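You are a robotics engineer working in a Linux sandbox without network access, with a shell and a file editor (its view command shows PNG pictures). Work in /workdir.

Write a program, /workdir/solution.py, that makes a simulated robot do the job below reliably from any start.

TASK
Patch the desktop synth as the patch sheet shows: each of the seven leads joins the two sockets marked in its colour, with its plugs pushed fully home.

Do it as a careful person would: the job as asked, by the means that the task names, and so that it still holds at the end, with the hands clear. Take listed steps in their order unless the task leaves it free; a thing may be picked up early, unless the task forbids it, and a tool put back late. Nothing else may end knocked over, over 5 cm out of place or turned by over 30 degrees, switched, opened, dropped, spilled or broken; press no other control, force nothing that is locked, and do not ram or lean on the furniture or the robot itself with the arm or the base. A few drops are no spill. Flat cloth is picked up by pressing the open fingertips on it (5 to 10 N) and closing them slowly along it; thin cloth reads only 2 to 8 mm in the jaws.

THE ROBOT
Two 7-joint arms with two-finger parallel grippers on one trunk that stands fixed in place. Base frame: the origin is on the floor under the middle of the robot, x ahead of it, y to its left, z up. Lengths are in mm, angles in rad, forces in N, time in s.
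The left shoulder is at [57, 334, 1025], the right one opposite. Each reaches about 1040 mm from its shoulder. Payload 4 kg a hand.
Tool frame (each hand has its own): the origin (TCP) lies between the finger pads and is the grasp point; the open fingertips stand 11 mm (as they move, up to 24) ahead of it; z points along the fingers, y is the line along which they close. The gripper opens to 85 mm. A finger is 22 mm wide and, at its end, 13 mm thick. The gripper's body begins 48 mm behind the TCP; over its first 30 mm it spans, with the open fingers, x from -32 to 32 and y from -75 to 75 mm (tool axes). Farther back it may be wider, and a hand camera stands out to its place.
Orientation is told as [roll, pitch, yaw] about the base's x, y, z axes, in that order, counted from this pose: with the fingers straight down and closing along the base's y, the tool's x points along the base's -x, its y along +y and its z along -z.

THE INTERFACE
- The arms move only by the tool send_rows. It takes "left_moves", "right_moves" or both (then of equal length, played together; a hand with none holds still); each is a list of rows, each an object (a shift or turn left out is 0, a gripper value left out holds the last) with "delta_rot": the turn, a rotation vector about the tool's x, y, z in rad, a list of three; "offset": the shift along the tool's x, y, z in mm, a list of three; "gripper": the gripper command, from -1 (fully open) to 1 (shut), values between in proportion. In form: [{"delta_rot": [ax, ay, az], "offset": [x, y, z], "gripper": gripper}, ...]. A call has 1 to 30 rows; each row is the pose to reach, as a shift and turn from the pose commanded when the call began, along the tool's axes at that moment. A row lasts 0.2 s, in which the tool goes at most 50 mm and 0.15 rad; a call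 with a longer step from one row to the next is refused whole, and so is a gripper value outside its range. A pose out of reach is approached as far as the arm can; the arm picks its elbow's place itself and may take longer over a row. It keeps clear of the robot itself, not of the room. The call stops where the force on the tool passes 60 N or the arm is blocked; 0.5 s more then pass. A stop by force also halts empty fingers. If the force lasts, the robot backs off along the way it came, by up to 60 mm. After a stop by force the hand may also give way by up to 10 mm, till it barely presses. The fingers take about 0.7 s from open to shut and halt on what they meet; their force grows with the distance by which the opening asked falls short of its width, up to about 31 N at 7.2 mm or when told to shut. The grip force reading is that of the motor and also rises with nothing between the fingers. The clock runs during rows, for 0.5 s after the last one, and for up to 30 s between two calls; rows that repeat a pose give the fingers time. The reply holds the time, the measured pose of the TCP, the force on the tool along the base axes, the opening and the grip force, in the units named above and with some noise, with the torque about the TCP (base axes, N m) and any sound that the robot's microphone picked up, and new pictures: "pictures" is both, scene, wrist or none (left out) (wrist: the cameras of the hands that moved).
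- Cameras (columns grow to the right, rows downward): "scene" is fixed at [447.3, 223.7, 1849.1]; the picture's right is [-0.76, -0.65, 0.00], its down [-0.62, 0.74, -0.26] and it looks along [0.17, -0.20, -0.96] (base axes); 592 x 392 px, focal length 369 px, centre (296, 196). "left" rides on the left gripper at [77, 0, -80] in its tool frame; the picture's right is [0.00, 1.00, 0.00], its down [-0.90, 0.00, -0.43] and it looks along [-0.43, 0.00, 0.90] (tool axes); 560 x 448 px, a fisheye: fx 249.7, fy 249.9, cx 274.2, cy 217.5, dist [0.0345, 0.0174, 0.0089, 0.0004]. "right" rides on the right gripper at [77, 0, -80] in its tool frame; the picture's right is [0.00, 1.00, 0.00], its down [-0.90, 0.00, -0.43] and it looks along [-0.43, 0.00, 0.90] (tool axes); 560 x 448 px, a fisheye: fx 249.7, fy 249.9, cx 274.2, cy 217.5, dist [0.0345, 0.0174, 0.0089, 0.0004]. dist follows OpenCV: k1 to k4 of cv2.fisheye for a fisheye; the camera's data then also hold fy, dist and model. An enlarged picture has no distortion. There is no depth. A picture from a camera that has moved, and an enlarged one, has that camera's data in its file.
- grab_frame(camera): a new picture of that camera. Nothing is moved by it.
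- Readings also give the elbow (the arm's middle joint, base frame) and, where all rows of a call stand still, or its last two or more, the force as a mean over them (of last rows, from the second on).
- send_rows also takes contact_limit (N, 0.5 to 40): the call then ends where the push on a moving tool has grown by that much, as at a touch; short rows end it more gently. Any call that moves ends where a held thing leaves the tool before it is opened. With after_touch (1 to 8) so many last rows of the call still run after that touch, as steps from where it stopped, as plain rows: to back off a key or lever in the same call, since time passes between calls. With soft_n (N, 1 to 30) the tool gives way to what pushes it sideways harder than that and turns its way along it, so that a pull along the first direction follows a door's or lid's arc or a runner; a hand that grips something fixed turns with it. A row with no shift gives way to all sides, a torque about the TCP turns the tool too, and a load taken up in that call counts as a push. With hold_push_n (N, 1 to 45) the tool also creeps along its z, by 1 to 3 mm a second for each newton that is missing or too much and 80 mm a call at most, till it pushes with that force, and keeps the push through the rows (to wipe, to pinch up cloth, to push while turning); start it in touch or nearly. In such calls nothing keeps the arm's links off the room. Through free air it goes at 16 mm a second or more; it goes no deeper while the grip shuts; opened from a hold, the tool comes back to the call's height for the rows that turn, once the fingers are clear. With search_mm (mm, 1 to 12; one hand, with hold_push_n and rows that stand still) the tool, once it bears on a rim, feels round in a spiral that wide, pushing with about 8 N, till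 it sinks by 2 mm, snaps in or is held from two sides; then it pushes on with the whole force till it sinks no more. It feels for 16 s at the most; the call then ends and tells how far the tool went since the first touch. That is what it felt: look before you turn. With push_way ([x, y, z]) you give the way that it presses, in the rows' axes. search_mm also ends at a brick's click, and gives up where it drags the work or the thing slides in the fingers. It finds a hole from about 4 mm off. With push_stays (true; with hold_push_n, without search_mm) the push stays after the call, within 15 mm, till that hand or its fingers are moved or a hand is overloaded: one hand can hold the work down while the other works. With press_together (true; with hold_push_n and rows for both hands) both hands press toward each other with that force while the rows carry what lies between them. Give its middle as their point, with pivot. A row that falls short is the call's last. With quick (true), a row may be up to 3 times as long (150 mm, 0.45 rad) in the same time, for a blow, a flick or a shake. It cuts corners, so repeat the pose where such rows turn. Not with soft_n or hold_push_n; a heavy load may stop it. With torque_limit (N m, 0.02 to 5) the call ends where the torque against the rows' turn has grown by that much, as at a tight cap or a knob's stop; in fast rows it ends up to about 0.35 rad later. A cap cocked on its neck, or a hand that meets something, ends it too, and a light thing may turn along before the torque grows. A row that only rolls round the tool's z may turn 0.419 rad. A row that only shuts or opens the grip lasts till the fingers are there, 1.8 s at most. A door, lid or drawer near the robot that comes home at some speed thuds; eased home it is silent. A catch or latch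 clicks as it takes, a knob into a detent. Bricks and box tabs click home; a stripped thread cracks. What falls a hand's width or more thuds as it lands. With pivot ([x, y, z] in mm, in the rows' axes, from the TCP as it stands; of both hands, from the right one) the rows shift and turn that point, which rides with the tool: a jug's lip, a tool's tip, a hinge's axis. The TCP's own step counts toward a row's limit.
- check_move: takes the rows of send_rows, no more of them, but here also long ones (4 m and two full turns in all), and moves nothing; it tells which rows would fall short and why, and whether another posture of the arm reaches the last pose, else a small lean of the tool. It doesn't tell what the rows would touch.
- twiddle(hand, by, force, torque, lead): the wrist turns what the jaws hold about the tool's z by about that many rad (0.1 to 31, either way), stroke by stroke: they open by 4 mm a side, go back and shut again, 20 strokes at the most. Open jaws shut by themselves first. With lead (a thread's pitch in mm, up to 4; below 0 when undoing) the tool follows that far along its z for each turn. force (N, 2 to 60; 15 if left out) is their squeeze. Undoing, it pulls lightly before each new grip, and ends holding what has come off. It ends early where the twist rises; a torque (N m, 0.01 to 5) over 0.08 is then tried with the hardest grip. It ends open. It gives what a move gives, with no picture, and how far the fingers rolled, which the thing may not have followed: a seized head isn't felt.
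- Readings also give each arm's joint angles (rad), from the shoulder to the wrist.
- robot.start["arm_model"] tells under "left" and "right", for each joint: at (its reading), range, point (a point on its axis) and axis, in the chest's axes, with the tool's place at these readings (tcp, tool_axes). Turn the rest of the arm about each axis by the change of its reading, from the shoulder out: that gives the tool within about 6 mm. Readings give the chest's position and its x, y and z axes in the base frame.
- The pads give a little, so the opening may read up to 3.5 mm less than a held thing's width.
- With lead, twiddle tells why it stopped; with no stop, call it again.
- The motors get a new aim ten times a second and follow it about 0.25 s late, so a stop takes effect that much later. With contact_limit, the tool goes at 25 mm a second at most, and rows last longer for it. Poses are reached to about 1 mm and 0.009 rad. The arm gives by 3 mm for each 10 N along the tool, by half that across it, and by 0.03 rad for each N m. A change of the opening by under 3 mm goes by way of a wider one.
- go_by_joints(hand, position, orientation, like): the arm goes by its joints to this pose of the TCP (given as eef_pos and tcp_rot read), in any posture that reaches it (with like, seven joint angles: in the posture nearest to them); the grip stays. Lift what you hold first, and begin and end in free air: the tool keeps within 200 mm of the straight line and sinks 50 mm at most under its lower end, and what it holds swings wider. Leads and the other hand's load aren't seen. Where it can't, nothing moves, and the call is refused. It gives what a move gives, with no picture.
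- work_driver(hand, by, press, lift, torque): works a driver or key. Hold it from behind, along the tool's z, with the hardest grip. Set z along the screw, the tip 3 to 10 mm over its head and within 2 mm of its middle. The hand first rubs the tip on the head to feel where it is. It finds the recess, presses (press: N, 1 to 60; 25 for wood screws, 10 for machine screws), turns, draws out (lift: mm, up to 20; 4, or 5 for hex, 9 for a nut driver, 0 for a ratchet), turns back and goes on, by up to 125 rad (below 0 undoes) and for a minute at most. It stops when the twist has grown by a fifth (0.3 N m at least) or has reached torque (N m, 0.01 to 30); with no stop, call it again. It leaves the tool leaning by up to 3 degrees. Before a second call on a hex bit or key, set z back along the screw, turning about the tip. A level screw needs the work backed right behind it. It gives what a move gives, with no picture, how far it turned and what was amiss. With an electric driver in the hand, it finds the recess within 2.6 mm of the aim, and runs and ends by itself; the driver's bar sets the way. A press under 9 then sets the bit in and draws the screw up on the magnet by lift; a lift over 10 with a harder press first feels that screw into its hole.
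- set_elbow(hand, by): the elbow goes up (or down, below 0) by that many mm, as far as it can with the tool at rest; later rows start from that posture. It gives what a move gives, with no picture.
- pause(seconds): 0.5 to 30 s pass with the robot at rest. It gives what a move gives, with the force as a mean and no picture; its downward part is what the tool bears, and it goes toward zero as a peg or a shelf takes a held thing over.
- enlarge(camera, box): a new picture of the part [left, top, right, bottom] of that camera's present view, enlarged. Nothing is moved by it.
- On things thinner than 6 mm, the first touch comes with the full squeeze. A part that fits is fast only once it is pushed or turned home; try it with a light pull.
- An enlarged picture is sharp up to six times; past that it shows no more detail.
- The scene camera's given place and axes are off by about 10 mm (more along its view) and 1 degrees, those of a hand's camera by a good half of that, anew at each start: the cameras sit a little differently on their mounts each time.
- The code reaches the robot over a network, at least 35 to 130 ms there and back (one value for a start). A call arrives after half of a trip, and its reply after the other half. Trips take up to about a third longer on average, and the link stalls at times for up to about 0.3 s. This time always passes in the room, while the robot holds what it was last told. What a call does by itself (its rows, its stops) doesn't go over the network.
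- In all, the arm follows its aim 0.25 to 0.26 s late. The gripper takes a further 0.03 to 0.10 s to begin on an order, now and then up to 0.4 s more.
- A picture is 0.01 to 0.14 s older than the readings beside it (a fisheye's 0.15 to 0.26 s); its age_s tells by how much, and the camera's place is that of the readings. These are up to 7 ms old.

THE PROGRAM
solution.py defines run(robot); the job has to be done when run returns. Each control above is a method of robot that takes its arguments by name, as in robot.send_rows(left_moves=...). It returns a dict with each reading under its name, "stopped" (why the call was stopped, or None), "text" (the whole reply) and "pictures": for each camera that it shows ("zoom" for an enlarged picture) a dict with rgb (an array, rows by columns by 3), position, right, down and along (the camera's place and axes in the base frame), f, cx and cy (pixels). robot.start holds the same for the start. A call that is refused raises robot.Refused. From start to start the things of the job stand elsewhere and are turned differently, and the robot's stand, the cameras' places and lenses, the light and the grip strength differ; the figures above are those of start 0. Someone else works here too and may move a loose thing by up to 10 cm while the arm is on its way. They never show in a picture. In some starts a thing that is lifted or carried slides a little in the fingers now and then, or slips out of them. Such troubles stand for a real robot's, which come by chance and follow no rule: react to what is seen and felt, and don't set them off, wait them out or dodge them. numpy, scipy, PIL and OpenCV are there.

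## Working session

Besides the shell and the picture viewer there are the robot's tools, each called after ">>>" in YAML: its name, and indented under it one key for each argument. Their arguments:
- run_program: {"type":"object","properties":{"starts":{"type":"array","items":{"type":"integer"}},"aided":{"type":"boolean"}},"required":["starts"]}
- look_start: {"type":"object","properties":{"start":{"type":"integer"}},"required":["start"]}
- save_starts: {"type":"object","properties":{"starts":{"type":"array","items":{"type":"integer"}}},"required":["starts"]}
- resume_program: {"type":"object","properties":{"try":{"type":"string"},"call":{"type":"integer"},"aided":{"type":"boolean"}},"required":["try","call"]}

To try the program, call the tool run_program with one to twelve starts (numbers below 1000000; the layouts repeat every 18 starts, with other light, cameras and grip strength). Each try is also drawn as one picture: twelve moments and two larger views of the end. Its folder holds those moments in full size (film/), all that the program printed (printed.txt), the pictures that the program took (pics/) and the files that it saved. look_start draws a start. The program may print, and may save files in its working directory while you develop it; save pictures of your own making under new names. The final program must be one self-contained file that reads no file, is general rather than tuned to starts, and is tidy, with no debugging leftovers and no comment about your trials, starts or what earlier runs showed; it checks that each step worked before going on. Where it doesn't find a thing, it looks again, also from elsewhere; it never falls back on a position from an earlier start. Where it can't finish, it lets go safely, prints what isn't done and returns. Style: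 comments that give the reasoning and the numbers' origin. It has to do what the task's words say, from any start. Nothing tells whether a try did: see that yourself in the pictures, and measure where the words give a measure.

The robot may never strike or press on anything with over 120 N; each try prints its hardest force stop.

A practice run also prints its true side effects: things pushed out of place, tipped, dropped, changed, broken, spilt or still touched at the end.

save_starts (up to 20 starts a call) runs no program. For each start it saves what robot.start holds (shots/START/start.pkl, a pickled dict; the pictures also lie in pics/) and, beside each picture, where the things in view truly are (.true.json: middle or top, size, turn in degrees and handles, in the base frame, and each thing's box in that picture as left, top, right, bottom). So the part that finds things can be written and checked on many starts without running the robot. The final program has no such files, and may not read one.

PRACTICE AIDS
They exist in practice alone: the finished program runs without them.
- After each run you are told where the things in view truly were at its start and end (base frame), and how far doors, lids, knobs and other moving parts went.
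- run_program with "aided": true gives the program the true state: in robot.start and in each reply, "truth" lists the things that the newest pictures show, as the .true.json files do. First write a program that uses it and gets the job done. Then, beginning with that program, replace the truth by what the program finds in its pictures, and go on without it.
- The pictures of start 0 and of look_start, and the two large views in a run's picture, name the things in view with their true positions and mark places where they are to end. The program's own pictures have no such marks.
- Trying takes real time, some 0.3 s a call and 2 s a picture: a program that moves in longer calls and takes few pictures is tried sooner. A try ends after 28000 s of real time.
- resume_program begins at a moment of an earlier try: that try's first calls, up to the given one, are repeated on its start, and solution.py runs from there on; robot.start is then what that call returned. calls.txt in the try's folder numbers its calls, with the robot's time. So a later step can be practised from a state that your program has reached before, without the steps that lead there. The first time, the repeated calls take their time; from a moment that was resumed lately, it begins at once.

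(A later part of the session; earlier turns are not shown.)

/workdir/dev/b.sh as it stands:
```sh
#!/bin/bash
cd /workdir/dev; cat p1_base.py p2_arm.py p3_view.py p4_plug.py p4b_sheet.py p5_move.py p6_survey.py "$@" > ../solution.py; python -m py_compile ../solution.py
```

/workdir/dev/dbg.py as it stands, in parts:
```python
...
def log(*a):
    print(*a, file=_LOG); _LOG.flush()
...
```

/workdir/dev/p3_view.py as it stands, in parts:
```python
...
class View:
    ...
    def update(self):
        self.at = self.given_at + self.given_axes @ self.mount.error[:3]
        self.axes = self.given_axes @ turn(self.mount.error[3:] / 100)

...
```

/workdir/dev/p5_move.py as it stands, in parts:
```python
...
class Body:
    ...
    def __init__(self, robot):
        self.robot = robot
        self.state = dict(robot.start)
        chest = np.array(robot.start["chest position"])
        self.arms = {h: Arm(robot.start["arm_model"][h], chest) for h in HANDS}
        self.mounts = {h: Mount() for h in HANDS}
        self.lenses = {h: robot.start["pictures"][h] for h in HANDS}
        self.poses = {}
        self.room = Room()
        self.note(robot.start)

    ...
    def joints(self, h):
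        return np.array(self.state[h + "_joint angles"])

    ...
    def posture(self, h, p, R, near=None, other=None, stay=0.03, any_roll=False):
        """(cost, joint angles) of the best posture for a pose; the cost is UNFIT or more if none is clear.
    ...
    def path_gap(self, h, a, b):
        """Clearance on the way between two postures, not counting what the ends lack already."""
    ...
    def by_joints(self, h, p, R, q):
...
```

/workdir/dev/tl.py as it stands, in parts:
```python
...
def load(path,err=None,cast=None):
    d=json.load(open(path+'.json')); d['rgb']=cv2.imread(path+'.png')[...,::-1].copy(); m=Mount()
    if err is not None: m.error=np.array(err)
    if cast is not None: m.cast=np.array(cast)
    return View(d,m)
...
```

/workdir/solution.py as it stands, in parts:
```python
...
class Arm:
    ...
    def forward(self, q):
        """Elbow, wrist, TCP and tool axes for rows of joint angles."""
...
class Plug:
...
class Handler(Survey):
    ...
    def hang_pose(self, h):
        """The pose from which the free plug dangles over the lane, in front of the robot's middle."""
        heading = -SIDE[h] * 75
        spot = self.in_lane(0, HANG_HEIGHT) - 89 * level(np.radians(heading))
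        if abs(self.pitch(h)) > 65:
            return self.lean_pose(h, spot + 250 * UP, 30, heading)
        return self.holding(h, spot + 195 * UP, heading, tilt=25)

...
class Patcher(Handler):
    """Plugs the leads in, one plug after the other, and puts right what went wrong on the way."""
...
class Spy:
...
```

```bash
cd /workdir; python - <<'E'
import pickle,numpy as np
for s in (108,117,125):
    c=pickle.load(open('runs/012_start%d/calls.pkl'%s,'rb'))
    for i,(n,name,kw,r) in enumerate(c):
        if kw.get('contact_limit') in (26.0,36.0):
            h='left' if 'left_moves' in kw else 'right'
            r0=[x[3] for x in c[:i] if h+'_eef_pos' in x[3]][-1]
            r2=c[i+1][3]
            if 'gripper' not in c[i+1][2].get(h+'_moves',[{}])[0]: continue
            cmd=np.linalg.norm(kw[h+'_moves'][-1]['offset'])
            print(s,n,h[0],'stop' if r['stopped'] else '    ','cmd %.0f moved %.1f'%(cmd,r0[h+'_eef_pos'][2]-r[h+'_eef_pos'][2]),'dt %.1f'%(r['time']-r0['time']),'F',r[h+'_wrist_force'][2],'g',r[h+'_grasp_force'],'-> open d',np.round(np.subtract(r2[h+'_eef_pos'],r[h+'_eef_pos']),1),'F',r2[h+'_wrist_force'][2],'dt %.1f'%(r2['time']-r['time']))
E
grep -B1 -A1 -E "joints.* w1[34]\." runs/012_start1{08,25}/log.txt | cut -c1-170 | head -20
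```

```text
108 100 r stop cmd 51 moved 18.4 dt 3.5 F 2.3 g 31.8 -> open d [ 0.5 -1.3 -0.5] F -0.1 dt 1.0
108 116 l stop cmd 53 moved 19.0 dt 3.4 F 2.1 g 31.3 -> open d [-0.6  1.1 -1.3] F 0.8 dt 1.0
108 164 l stop cmd 52 moved 18.9 dt 3.6 F 1.0 g 31.5 -> open d [-1.5  0.3 -1.3] F -0.2 dt 1.0
108 174 r stop cmd 52 moved 21.6 dt 3.9 F 3.1 g 31.9 -> open d [ 1.7 -0.2  1.4] F 2.8 dt 1.0
108 224 l stop cmd 47 moved 2.8 dt 3.3 F 2.9 g 32.5 -> open d [0.3 0.4 1.9] F 4.2 dt 1.0
108 230 l stop cmd 38 moved 3.4 dt 2.6 F 1.4 g 31.6 -> open d [2.7 0.5 1.7] F 3.2 dt 1.1
108 241 r stop cmd 51 moved 18.7 dt 3.4 F 2.5 g 32.5 -> open d [ 0.7 -0.7 -1.1] F -0.3 dt 1.0
108 309 l stop cmd 52 moved 20.4 dt 4.2 F 0.3 g 31.6 -> open d [ 0.6  0.  -1.3] F 0.9 dt 1.0
108 328 r stop cmd 52 moved 19.5 dt 3.6 F 2.5 g 32.1 -> open d [-0.7 -2.9 -1.1] F 0.0 dt 0.9
108 376 l stop cmd 52 moved 18.9 dt 3.9 F 1.4 g 32.2 -> open d [-1.2  1.3 -0.3] F 0.7 dt 1.4
108 395 r stop cmd 52 moved 19.4 dt 3.6 F 2.7 g 32.0 -> open d [0.4 1.2 0. ] F 1.5 dt 1.0
108 517 l stop cmd 52 moved 19.3 dt 3.8 F 3.0 g 31.6 -> open d [-3.3 -3.2 -1.3] F 1.5 dt 1.0
108 526 r stop cmd 51 moved 18.9 dt 3.6 F 3.1 g 31.8 -> open d [ 1.3 -2.6 -0.6] F 0.5 dt 1.0
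117 109 l stop cmd 52 moved 31.8 dt 4.4 F 2.2 g 22.2 -> open d [-1.5  1.3 -0.2] F 1.6 dt 1.0
117 125 r stop cmd 51 moved 26.0 dt 3.4 F -3.1 g 22.0 -> open d [-1.8 -1.   1.9] F -0.6 dt 1.0
117 172 l      cmd 52 moved 32.0 dt 4.2 F 26.6 g 21.3 -> open d [-0.4 -0.1 -0.3] F -0.4 dt 1.8
117 184 r stop cmd 51 moved 25.1 dt 4.1 F 2.1 g 21.9 -> open d [ 3.  -0.2  4. ] F 4.2 dt 0.9
117 233 l      cmd 51 moved 30.4 dt 4.2 F 21.1 g 22.2 -> open d [-0.1  0.1 -0.1] F -1.0 dt 1.8
117 247 r stop cmd 50 moved 29.4 dt 4.1 F 3.2 g 22.1 -> open d [-0.5 -2.  -0.3] F 0.4 dt 1.0
117 304 l stop cmd 45 moved 6.3 dt 4.0 F 5.3 g 21.4 -> open d [1.2 1.2 2.8] F 2.2 dt 2.3
117 311 l stop cmd 40 moved 2.1 dt 3.5 F 8.6 g 21.8 -> open d [0.5 1.8 1.5] F 1.8 dt 1.9
117 318 l stop cmd 39 moved 3.8 dt 3.6 F 4.4 g 22.4 -> open d [0.4 0.6 2.5] F 4.0 dt 1.4
117 347 l stop cmd 52 moved 27.7 dt 4.7 F 3.7 g 21.6 -> open d [1.4 1.  2.2] F 2.5 dt 1.6
117 357 r      cmd 50 moved 33.6 dt 4.0 F 21.5 g 21.6 -> open d [-0.2  0.  -0.1] F -0.2 dt 1.8
117 425 l stop cmd 52 moved 13.7 dt 4.6 F 1.6 g 21.8 -> open d [ 0.4 -1.4  1.3] F 2.4 dt 1.0
117 432 l      cmd 43 moved 7.4 dt 3.6 F 31.3 g 21.7 -> open d [-0.7 -1.9  2.3] F 2.2 dt 1.8
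117 439 l stop cmd 43 moved 0.1 dt 3.0 F 2.0 g 21.2 -> open d [-1.2 -4.3  1.1] F 2.4 dt 1.0
125 93 l      cmd 51 moved 31.1 dt 4.2 F 27.1 g 20.4 -> open d [ 0.  -0.5 -0.5] F 0.7 dt 1.4
125 103 r      cmd 49 moved 32.4 dt 4.0 F 21.7 g 19.7 -> open d [ 0.   0.  -0.2] F -0.9 dt 1.4
125 155 l stop cmd 52 moved 31.0 dt 4.4 F 0.8 g 19.4 -> open d [0.1 0.  0. ] F -0.4 dt 1.0
125 164 r stop cmd 51 moved 20.9 dt 3.6 F 2.7 g 20.3 -> open d [ 1.4 -1.3  2.6] F 3.3 dt 1.5
125 262 l      cmd 53 moved 33.3 dt 4.3 F 22.4 g 19.2 -> open d [ 0.   0.  -0.4] F 0.7 dt 1.4
125 275 r      cmd 50 moved 33.6 dt 4.0 F 25.0 g 20.0 -> open d [ 0.2 -0.9 -0.5] F 2.7 dt 1.4
125 333 l      cmd 53 moved 29.8 dt 4.2 F 25.2 g 19.3 -> open d [-0.4  0.3  0.2] F 1.0 dt 1.8
125 345 r stop cmd 51 moved 19.4 dt 3.3 F 4.2 g 19.8 -> open d [-1.6  2.3  2.4] F 4.5 dt 1.4
125 398 l stop cmd 52 moved 30.4 dt 4.5 F 2.4 g 19.8 -> open d [ 1.4 -0.3  0.1] F 2.0 dt 1.0
125 411 r      cmd 50 moved 31.5 dt 4.0 F 26.8 g 19.6 -> open d [ 1.7 -2.3 -0.6] F -0.4 dt 1.8
125 494 l stop cmd 53 moved 19.6 dt 3.9 F 4.1 g 19.9 -> open d [ 1.6 -0.4  1.6] F 4.1 dt 1.2
125 512 r stop cmd 50 moved 24.2 dt 3.7 F 1.5 g 19.6 -> open d [-1.   0.   0.7] F 1.3 dt 1.0
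125 562 r      cmd 50 moved 29.3 dt 4.0 F 25.8 g 19.6 -> open d [-2.4  4.   0. ] F 1.7 dt 1.9
125 580 l stop cmd 52 moved 31.4 dt 4.6 F 1.4 g 19.5 -> open d [ 0.3  0.4 -0.3] F 1.9 dt 1.0
runs/012_start108/log.txt-#92 send_rows t=210.2  | l [591.3, -12.6, 964.4] F[0.9, 0.8, 0.3] w14.0 q[0.08, 0.55, -0.45, 1.8, -0.81, 0.21, -1.85] e[277, 318, 1384]
runs/012_start108/log.txt:#93 go_by_joints t=212.6  | l [591.1, -13.0, 964.0] F[0.3, -0.7, -0.2] w14.0 q[0.39, 0.5, -0.0, 1.8, -1.24, 0.4, -1.52] e[249, 259, 1394]
runs/012_start108/log.txt-#94 send_rows t=214.9  | l [598.3, 90.1, 971.2] F[0.2, -0.3, -0.5] w14.0 q[0.09, 0.46, -0.06, 1.95, -1.5, 0.54, -1.07] e[244, 318, 1403] | r [60
--
runs/012_start108/log.txt-   swivel right 209.8 0.5
runs/012_start108/log.txt:#302 go_by_joints t=670.5  | r [590.9, 17.9, 965.9] F[0.5, 0.4, 0.4] w14.3 q[0.38, 0.5, -0.03, 1.8, -1.24, 0.38, -1.53] e[252, -259, 1395]
runs/012_start108/log.txt-#303 send_rows t=673.2  | l [608.8, -100.5, 974.8] F[-0.2, -0.4, -0.3] w14.0 q[0.41, 0.63, -0.09, 1.51, -0.87, 0.52, -1.81] e[287, 233, 1361] | 
--
runs/012_start125/log.txt-   swivel right 4.1 0.6
runs/012_start125/log.txt:#248 go_by_joints t=537.1  | r [572.7, 13.3, 966.4] F[0.0, -0.6, -0.1] w13.8 q[0.27, 0.48, -0.19, 1.85, -1.19, 0.31, -1.53] e[249, -284, 1397]
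runs/012_start125/log.txt-#249 send_rows t=540.1  | l [582.6, -136.1, 975.8] F[0.0, -0.7, 0.2] w13.9 q[0.58, 0.63, 0.06, 1.48, -0.92, 0.58, -1.83] e[269, 198, 1363] | r [
```

```bash
cd /workdir; for s in 108 117 125; do grep -E "^LEAD|in hand|entered|moved|stereo" runs/012_start$s/log.txt | sed -E 's/\(\[([^]]*)\], ([0-9.]+)\), \(.*\)\]/[\1] \2/; s/  */ /g; s/ entered/ e/; s/LEAD ([a-z]+).*/\n\1:/' | cut -c1-125 | sed -E 's/^ e (-?[0-9] -?[0-9]) \[[^,]*,[^,]*, ([0-9.]+)\].*/e(\1:\2)/' | tr '\n' ' ' | sed 's/ in hand/\n   in hand/g; s/  \([a-z]*:\)/\n\1/g'; echo; done | cut -c1-230
```

```text
 yellow:  stereo 77.7  stereo 0.2  moved [0.4, 0.4, 2.1] bow 6  stereo 3.4  moved [4.9, 3.3, 0.8] bow -3  moved [12.5, -0.7, -0.6] bow -3  moved [2.9, -1.9, -0.3] bow -3 
   in hand right [15.0, 0.0, 30.5] 42 -> [[0.359, -0.086, 0.09] 0.63 T[678, 77, 910]/0 T[692, -38, 912]/2 e(0 0:18.5) 
   in hand left [18.1, -0.0, 33.9] 50 -> [[0.038, 0.002, 0.48] 0.76 T[735, 41, 911]/0 T[691, -39, 803]/0 e(0 0:31.1) e(3 0:31.4) e(-3 0:20.4)
green:  stereo 2.3  moved [3.5, 0.1, -1.1] bow 2  stereo -4.6  moved [4.0, 0.1, -1.7] bow -7 
   in hand left [17.4, -0.0, 36.2] 41 -> [[-1.301, -0.054, 0.466] 0.52 T[675, -119, 912]/3 T[689, 1, 915]/2 e(0 0:19.7) 
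   in hand right [14.7, 0.0, 35.2] 40 -> [[0.938, -0.106, -0.198] 0.54 T[737, -38, 911]/3 T[689, 1, 803]/1 e(0 0:19.9)
white:  stereo 4.2  moved [-0.5, 1.1, 1.7] bow 0  stereo -0.8  moved [0.941, 0.304, -0.414] bow 0 
   in hand left [17.0, 0.0, 34.8] 39 -> [[-0.504, -0.021, 0.681] 0.63 T[720, -114, 912]/1 T[734, 3, 912]/1 e(0 0:20.4) 
   in hand right [15.0, 0.0, 34.6] 39 -> [[1.014, -0.05, -0.055] 0.67 T[693, -79, 911]/0 T[735, 3, 804]/1 e(0 0:19.1)
orange:  stereo 95.9  stereo 1.6  moved [2.8, 0.8, 1.4] bow 6  stereo -1.5  moved [-4.1, -7.8, -1.0] bow -3  moved [9.5, -0.7, 0.2] bow -3  moved [0.516, 0.334, -0.558] bow -3 
   in hand left [17.4, -0.0, 35.5] 44 -> [[-2.1, -0.0, 1.0] 0.41  e(0 0:19.9) 
   in hand right [19.8, 0.0, 32.8] 49 -> [[0.562, -0.117, -0.32] 0.68  e(0 0:28.2) e(3 0:30.1) e(-3 0:19.3)
blue:  stereo -0.5  moved [3.2, -0.7, -1.2] bow -1  stereo 2.1  moved [2.2, -0.1, -1.2] bow 0 
   in hand left [16.6, -0.0, 36.7] 41 -> [[-1.6, -0.1, 0.9] 0.58 T[726, -236, 913]/2 T[740, -118, 914]/1 e(0 0:20.0) 
   in hand right [15.8, 0.0, 34.7] 40 -> [[-0.518, -0.086, -0.164] 0.53 T[695, -160, 915]/2 T[740, -117, 803]/0 e(0 0:27.9) e(3 0:29.8) e(-3 0:19.5)
purple:  stereo -1.0  moved [1.297, -0.19, -0.788] bow -12  stereo 1.6  moved [5.2, -0.6, 0.3] bow 12  moved [5.8, -0.0, 2.0] bow 12  moved [7.6, 0.2, 1.2] bow 12  stereo 0.6  moved [5.9, 0.3, -0.5] bow 12  moved [5.9, 1.5, 0.6] b
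   in hand left [15.3, 0.0, 36.9] 39 -> [[-0.991, 0.019, 0.979] 0.75  e(0 0:19.3) 
   in hand right [21.0, 0.0, 30.1] 53 -> [[1.6, -0.0, -0.3] 0.74  e(0 0:19.0)
red:  stereo -1.2  moved [3.5, -0.2, -0.6] bow -2  stereo 24.6  stereo 19.0 
 yellow:  stereo 82.1  stereo -3.1  moved [-3.1, -1.3, 0.5] bow 6  stereo 2.9  moved [8.5, 1.2, -0.9] bow -2  moved [6.5, -0.6, -0.5] bow -2  moved [0.648, -0.629, -0.62] bow -2 
   in hand left [20.6, -0.0, 33.5] 50 -> [[-0.248, -0.115, 0.245] 0.92 T[734, -3, 914]/1 T[717, -121, 913]/2 e(0 0:28.9) e(3 0:30.2) e(-3 0:19.4) 
   in hand right [16.9, 0.0, 33.7] 42 -> [[0.898, -0.019, -0.211] 0.73 T[733, -3, 803]/0 T[680, -79, 913]/2 e(0 0:27.8) e(3 0:28.9) e(-3 0:18.3)
green:  stereo 1.1  moved [4.4, -0.4, -2.0] bow 0  stereo -4.8  moved [3.0, 0.0, -0.5] bow -1 
   in hand left [16.7, -0.0, 38.2] 40 -> [[-1.253, 0.07, 0.519] 0.85 T[668, -157, 912]/1 T[684, -38, 914]/1 e(0 0:19.5) 
   in hand right [13.1, 0.0, 36.0] 39 -> [[1.228, -0.088, -0.078] 0.82 T[725, -83, 912]/2 T[684, -39, 803]/0 e(0 0:19.2)
blue:  stereo -1.9  moved [2.6, -0.1, -0.5] bow -1  stereo 1.2  moved [-0.481, 0.532, -0.807] bow 1 
   in hand left [16.2, -0.0, 35.8] 40 -> [[-0.358, -0.02, 0.512] 0.69 T[704, -281, 913]/1 T[722, -162, 913]/2 e(0 0:19.1) 
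   in hand right [13.9, 0.0, 36.3] 38 -> [[0.548, -0.023, -0.083] 0.87 T[671, -200, 914]/1 T[721, -162, 803]/1 e(0 0:18.3)
white:  stereo 0.9  moved [0.043, -0.07, -0.119] bow 0  stereo -1.4  moved [0.7, 1.7, -8.3] bow 1  moved [0.5, 1.5, -11.4] bow 1  moved [0.0, 0.0, 0.0] bow 1 
   in hand left [17.0, -0.0, 36.5] 39 -> [[-0.079, -0.033, 0.585] 0.82 T[714, -160, 901]/1 T[730, -43, 913]/0 e(0 0:19.6)  stereo 0.2  moved [0.242, 0.162, 0.72] bow 12 
   in hand left [10.8, -0.0, 38.1] 24 -> [[0.816, 0.015, 0.716] 0.88 T[714, -162, 905]/0 T[731, -42, 910]/1 e(0 0:19.8) 
   in hand right [19.6, 0.0, 31.7] 48 -> [[3.0, -0.0, 0.6] 0.34 T[677, -119, 904]/0 T[729, -42, 803]/1 e(0 0:17.7)
orange:  stereo 45.9  stereo 1.5  moved [-0.876, -0.6, 1.071] bow 5  stereo -3.1  moved [7.6, -5.7, -3.5] bow -3  moved [4.2, 1.3, -2.8] bow -3  moved [2.6, 1.1, -1.3] bow -3 
   in hand left [17.0, -0.0, 33.6] 41 -> [[-0.952, -0.075, 0.641] 0.66  e(0 0:21.5) 
 yellow:  stereo 13.3  stereo -2.4  moved [1.9, -0.5, -0.7] bow 6  stereo 1.9  moved [-0.334, 1.469, 0.983] bow -1 
   in hand left [16.8, -0.0, 35.7] 39 -> [[-1.115, -0.031, -0.735] 0.61 T[713, 5, 914]/0 T[697, -111, 915]/1 e(0 0:19.0) 
   in hand right [16.9, 0.0, 36.3] 42 -> [[1.226, -0.014, 0.235] 0.69 T[714, 6, 803]/0 T[666, -71, 915]/1 e(0 0:17.3)
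green:  stereo 1.3  moved [5.2, -1.2, -2.2] bow 0  moved [4.6, -0.9, -0.1] bow 0  stereo -4.0  moved [4.4, 0.5, -1.1] bow 1 
   in hand left [17.8, -0.0, 34.6] 46 -> [[-1.316, -0.033, -0.555] 0.54 T[650, -152, 913]/2 T[665, -33, 913]/2 e(0 0:19.7) 
   in hand right [15.3, 0.0, 36.8] 41 -> [[1.2, 0.01, 0.229] 0.92 T[712, -73, 913]/2 T[668, -33, 803]/0 e(0 0:18.6)
orange:  stereo 97.3  stereo 0.5  moved [-3.9, 0.2, -2.7] bow 6  stereo -4.4  moved [7.5, -4.2, -2.1] bow -3  moved [10.1, 5.0, -0.5] bow -3  moved [5.2, 2.0, -2.9] bow -3  stereo -2.3  moved [-3.8, -5.6, 0.3] bow -3  moved [6.6, 
   in hand left [24.9, 0.0, 33.3] 43 -> [[-2.8, -0.0, -0.8] 0.48  e(0 0:29.0) e(3 0:31.1) e(-3 0:21.2) 
   in hand right [20.9, 0.0, 33.8] 49 -> [[0.942, -0.066, 0.098] 0.92  e(0 0:18.2)
blue:  stereo -3.3  moved [2.6, 0.5, -0.3] bow -1  stereo 0.5  moved [3.9, -1.0, -4.8] bow 0  moved [4.6, -0.7, -3.0] bow 0  moved [2.9, -0.7, -2.0] bow 0 
   in hand left [19.5, -0.0, 34.3] 50 -> [[-1.6, -0.0, -0.2] 0.67 T[699, -269, 913]/1 T[712, -155, 913]/2 e(0 0:20.7) 
   in hand right [14.5, 0.0, 37.7] 39 -> [[0.985, -0.081, 0.289] 0.81 T[666, -193, 914]/1 T[713, -154, 803]/0 e(0 0:18.5)
purple:  stereo -4.1  moved [1.9, -0.2, -1.0] bow -1  stereo 2.9  moved [-5.6, 0.6, 3.0] bow 1  moved [0.588, -0.772, 0.367] bow 1 
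   in hand left [18.4, -0.0, 33.3] 45 -> [[-1.484, -0.046, -0.568] 0.57  e(0 0:20.3) 
   in hand right [15.8, 0.0, 38.1] 38 -> [[-0.494, 0.035, 0.321] 0.9  e(0 0:17.9)
white:  stereo 2.5  moved [0.1, 0.2, 1.9] bow 0  stereo -1.6  moved [-0.9, 0.0, -2.8] bow 0 
   in hand left [17.8, -0.0, 34.4] 39 -> [[-0.939, 0.01, -0.477] 0.63 T[699, -151, 915]/2 T[712, -36, 915]/0 e(0 0:20.3) 
   in hand right [20.1, 0.0, 34.9] 40 -> [[-1.335, -0.092, 0.192] 0.76 T[667, -110, 916]/2 T[714, -34, 803]/1 e(0 0:27.2) e(3 0:28.0) e(-3 0:18.0)
red:  stereo -5.7  moved [3.6, 0.4, -1.6] bow -1  stereo 2.6  moved [1.2, 0.5, 1.5] bow 1 
   in hand right [16.9, 0.0, 39.1] 39 -> [[0.065, -0.019, 0.159] 0.98 T[666, 10, 916]/1 T[652, 125, 911]/2 e(0 0:18.0) 
   in hand left [17.1, -0.0, 33.2] 42 -> [[0.355, -0.03, -0.842] 0.64 T[668, 7, 803]/1 T[713, 47, 909]/2 e(0 0:30.1) e(3 0:30.5) e(-3 0:19.5) 
```

```bash
cd /workdir
cat > dev/e9.py <<'E'
def run(robot):
    b = Patcher(Spy(robot))
    b.room.synth = np.array([697.618, 55.142, 794.168, -0.064]); b.room.desk = 739.2; b.room.walls[0] = -467.9
    h = 'right'
    b.held[h] = Plug([20, 0, 18], [1, 0, 0], 1.0)
    p, R = b.hang_pose(h)
    cost, q = b.posture(h, p, R)
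    now = b.joints(h)
    print(p, cost, q.round(2).tolist(), now.round(2).tolist(), b.path_gap(h, now, q))
    print(b.arms[h].forward(np.linspace(now, q, 9))[2].round().tolist())
    for share in (1, 0.75, 0.5, 0.25):
        qq = now + share * (q - now)
        _, _, (pm,), (Rm,) = b.arms[h].forward(qq)
        try:
            b.by_joints(h, pm, Rm, qq); print('ok', share, b.joints(h).round(2).tolist()); break
        except Trouble as t: print(share, t)
    try:
        b.by_joints(h, p, R, q); print('then ok', b.joints(h).round(2).tolist())
    except Trouble as t: print(t)
E
cp solution.py dev/sol012.py; sed -i 's/self.lenses = {h: robot.start\["pictures"\]\[h\] for h in HANDS}/self.lenses = {h: robot.start["pictures"].get(h) for h in HANDS}/' dev/p5_move.py; head -c 600 runs/012_start115/calls.txt; sed -n 48,50p runs/012_start115/calls.txt; grep -n "arm_model" dev/e[3-7].py dev/p*.py | head
```

```text
1 15.4 s go_by_joints
2 15.5 s enlarge
3 26.6 s go_by_joints
4 33.8 s go_by_joints
5 35.5 s go_by_joints
6 35.6 s enlarge
7 36.4 s grab_frame
8 39.0 s go_by_joints
9 39.1 s enlarge
10 42.1 s go_by_joints
11 42.2 s enlarge
12 45.5 s go_by_joints
13 45.6 s enlarge
14 50.8 s go_by_joints
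15 54.7 s go_by_joints
16 54.8 s enlarge
17 55.7 s grab_frame
18 59.0 s go_by_joints
19 59.1 s enlarge
20 62.1 s go_by_joints
21 62.2 s enlarge
22 65.5 s go_by_joints
23 65.7 s enlarge
24 71.2 s go_by_joints
25 74.9 s go_by_joints
26 75.0 s enlarge
27 78.0 s go_by_joints
28 78.1 s grab_frame
29 78.6 s enlarge
30 48 133.6 s send_rows
49 135.5 s pause
50 137.3 s pause
dev/p5_move.py:17:        self.arms = {h: Arm(robot.start["arm_model"][h], chest) for h in HANDS}
```

```bash
cd /workdir; sed -i 's/robot.start\["pictures"\].get(h) for/robot.start["pictures"][h] for/' dev/p5_move.py; grep -n -i -E "resum|start\b|\.start" dev/e[2-7].py | head -12; ls shots/7 shots | head -30 | tr '\n' ' '; head -30 dev/k1.py
```

```text
dev/e2.py:3:    ys=np.mean([t['centre'][1] for t in robot.start['truth'] if t['name']=='yellow synth plug'])*0.8-20
dev/e2.py:21:    r.log.append(dict(tag='truth',truth=robot.start['truth']))
shots: 0 1 10 11 12 13 14 15 16 17 2 3 4 5 6 7 8 9  shots/7: pics start.pkl # kinematics-only stand-in: checks code paths and postures
import sys,pickle,json,glob,os; sys.path.insert(0,'/workdir'); os.chdir('/tmp')
import solution as S
from solution import *
LOGS=[]
S.log=lambda *a: LOGS.append(' '.join(map(str,a)))
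class Fake:
    class Refused(Exception): pass
    def __init__(s,n):
        s.start=pickle.load(open(f'/workdir/shots/{n}/start.pkl','rb')); s.truth=[]
        chest=np.array(s.start['chest position']); s.arms={h:Arm(s.start['arm_model'][h],chest) for h in HANDS}
        s.q={h:np.array(s.start[h+'_joint angles']) for h in HANDS}; s.w={h:85. for h in HANDS}; s.t=0; s.worst=[]
        s.pose={h:(np.array(s.start[h+'_eef_pos']),Rotation.from_euler('xyz',s.start[h+'_tcp_rot']).as_matrix()@TOOL_ZERO) for h in HANDS}
    def reply(s,**k):
        r=dict(time=round(s.t,1),stopped=None,**k)
        for h in HANDS:
            r.update({h+'_eef_pos':s.pose[h][0],h+'_tcp_rot':Rotation.from_matrix(s.pose[h][1]@TOOL_ZERO).as_euler('xyz'),h+'_joint angles':s.q[h],h+'_width':s.w[h],h+'_wrist_force':[0,0,0]})
        return r
    def pause(s,seconds): s.t+=seconds; return s.reply()
    def go_by_joints(s,hand,position,orientation,like):
        s.t+=1.5+abs(np.array(like)-s.q[hand]).max(); s.q[hand]=np.array(like); s.pose[hand]=(np.array(position),Rotation.from_euler('xyz',orientation).as_matrix()@TOOL_ZERO); return s.reply()
    def send_rows(s,contact_limit=None,**k):
        paths={}; dt=0
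        for h in HANDS:
            if h+'_moves' not in k: continue
            row=k[h+'_moves'][-1]; p,R=s.pose[h]; off=R@np.array(row.get('offset',[0,0,0.]))
            p2,R2=p+off,R@turn(row.get('delta_rot',[0,0,0]))
            if contact_limit and contact_limit>20 and off[2]<0: p2=p+off*(1-(0.7*contact_limit+14)/-off[2])
            dt=max(dt,.2*len(k[h+'_moves']),np.linalg.norm(off)/25*bool(contact_limit))
            if 'gripper' in row: s.w[h]=max(14.,(1-row['gripper'])*42.5)
```

```bash
cd /workdir; python - <<'E'
s=open('dev/e9.py').read()
s=s.replace("    b = Patcher(Spy(robot))\n","    spy = Spy(robot); st = _pk.loads(_S); st.update({k: v for k, v in robot.start.items() if k != 'pictures'}); spy.start = st\n    b = Patcher(spy)\n")
import pickle
st=pickle.load(open('shots/7/start.pkl','rb'))
st['pictures']={h:{k:v for k,v in st['pictures'][h].items() if k!='rgb'} for h in ('left','right')}
st.pop('truth',None)
import numpy as np
def plain(o):
    if isinstance(o,dict): return {k:plain(v) for k,v in o.items()}
    if isinstance(o,np.ndarray): return o.tolist()
    return o
st=plain(st)
st['left_joint angles']=None
import re
line=[l for l in open('runs/012_start115/log.txt') if l.startswith('#38 ')][0]
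st['left_joint angles']=eval(re.search(r'q(\[.*?\])',line).group(1))
s="_S = %r\n"%pickle.dumps(st)+s
open('dev/e9.py','w').write(s)
E
dev/b.sh p7_hand.py p8_job.py dbg.py e9.py
```

```text
(no output)
```

>>> resume_program:
  try: "012_start115"
  call: 48

```text
start 115: the program ran to its end; ended at 143 s after 3 calls; force stops 0; side effects: synth yellow lead a is still touched; picture: runs/013_start115/film.png
truly, at the start (base frame, mm): red synth lead middle [777.0, 416.0, 743.0]; red synth plug middle [702.0, 351.0, 747.0], turned 163.0 degrees; red synth plug middle [680.0, 389.0, 747.0], turned -92.0 degrees; yellow synth lead middle [554.0, -51.0, 743.0]; yellow synth plug middle [544.0, 49.0, 747.0], turned 158.0 degrees; yellow synth plug middle [587.0, 44.0, 747.0], turned 52.0 degrees; white synth lead middle [712.0, -268.0, 743.0]; white synth plug middle [613.0, -284.0, 747.0], turned -115.0 degrees; white synth plug middle [616.0, -240.0, 747.0], turned 125.0 degrees; green synth lead middle [712.0, -186.0, 743.0]; green synth plug middle [613.0, -203.0, 747.0], turned -115.0 degrees; green synth plug middle [616.0, -159.0, 747.0], turned 125.0 degrees; blue synth lead middle [703.0, 456.0, 743.0]; blue synth plug middle [604.0, 471.0, 747.0], turned -144.0 degrees; blue synth plug middle [620.0, 512.0, 747.0], turned 90.0 degrees; orange synth lead middle [789.0, -347.0, 743.0]
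truly, at the end (base frame, mm): red synth lead middle [777.0, 416.0, 743.0]; red synth plug middle [702.0, 351.0, 747.0], turned 163.0 degrees; red synth plug middle [680.0, 389.0, 747.0], turned -92.0 degrees; yellow synth lead middle [596.0, 0.0, 1077.0]; yellow synth plug middle [567.0, -87.0, 1139.0], turned 66.0 degrees; yellow synth plug middle [578.0, 4.0, 925.0], turned -59.0 degrees; white synth lead middle [712.0, -268.0, 743.0]; white synth plug middle [613.0, -284.0, 747.0], turned -115.0 degrees; white synth plug middle [616.0, -240.0, 747.0], turned 125.0 degrees; green synth lead middle [712.0, -186.0, 743.0]; green synth plug middle [613.0, -203.0, 747.0], turned -115.0 degrees; green synth plug middle [616.0, -159.0, 747.0], turned 125.0 degrees; blue synth lead middle [703.0, 456.0, 743.0]; blue synth plug middle [604.0, 471.0, 747.0], turned -144.0 degrees; blue synth plug middle [620.0, 512.0, 747.0], turned 90.0 degrees; orange synth lead middle [789.0, -347.0, 743.0]
[ 568.   -86.  1159.2] 0.27677517438039917 [0.31, 0.4, 0.17, 1.12, -0.55, 1.41, -1.96] [0.62, 0.84, -0.04, 1.1, 0.03, 1.2, 0.81] 30.0
[[545.0, 29.0, 884.0], [553.0, 15.0, 916.0], [559.0, 0.0, 949.0], [564.0, -14.0, 982.0], [568.0, -28.0, 1016.0], [571.0, -43.0, 1051.0], [571.0, -57.0, 1086.0], [571.0, -71.0, 1122.0], [568.0, -86.0, 1159.0]]
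1 the right hand cannot go to [ 568.  -86. 1159.]: it found no way there; nothing moved
ok 0.75 [0.39, 0.51, 0.13, 1.12, -0.4, 1.36, -1.26]
then ok [0.32, 0.39, 0.21, 1.13, -0.56, 1.42, -1.94]
```

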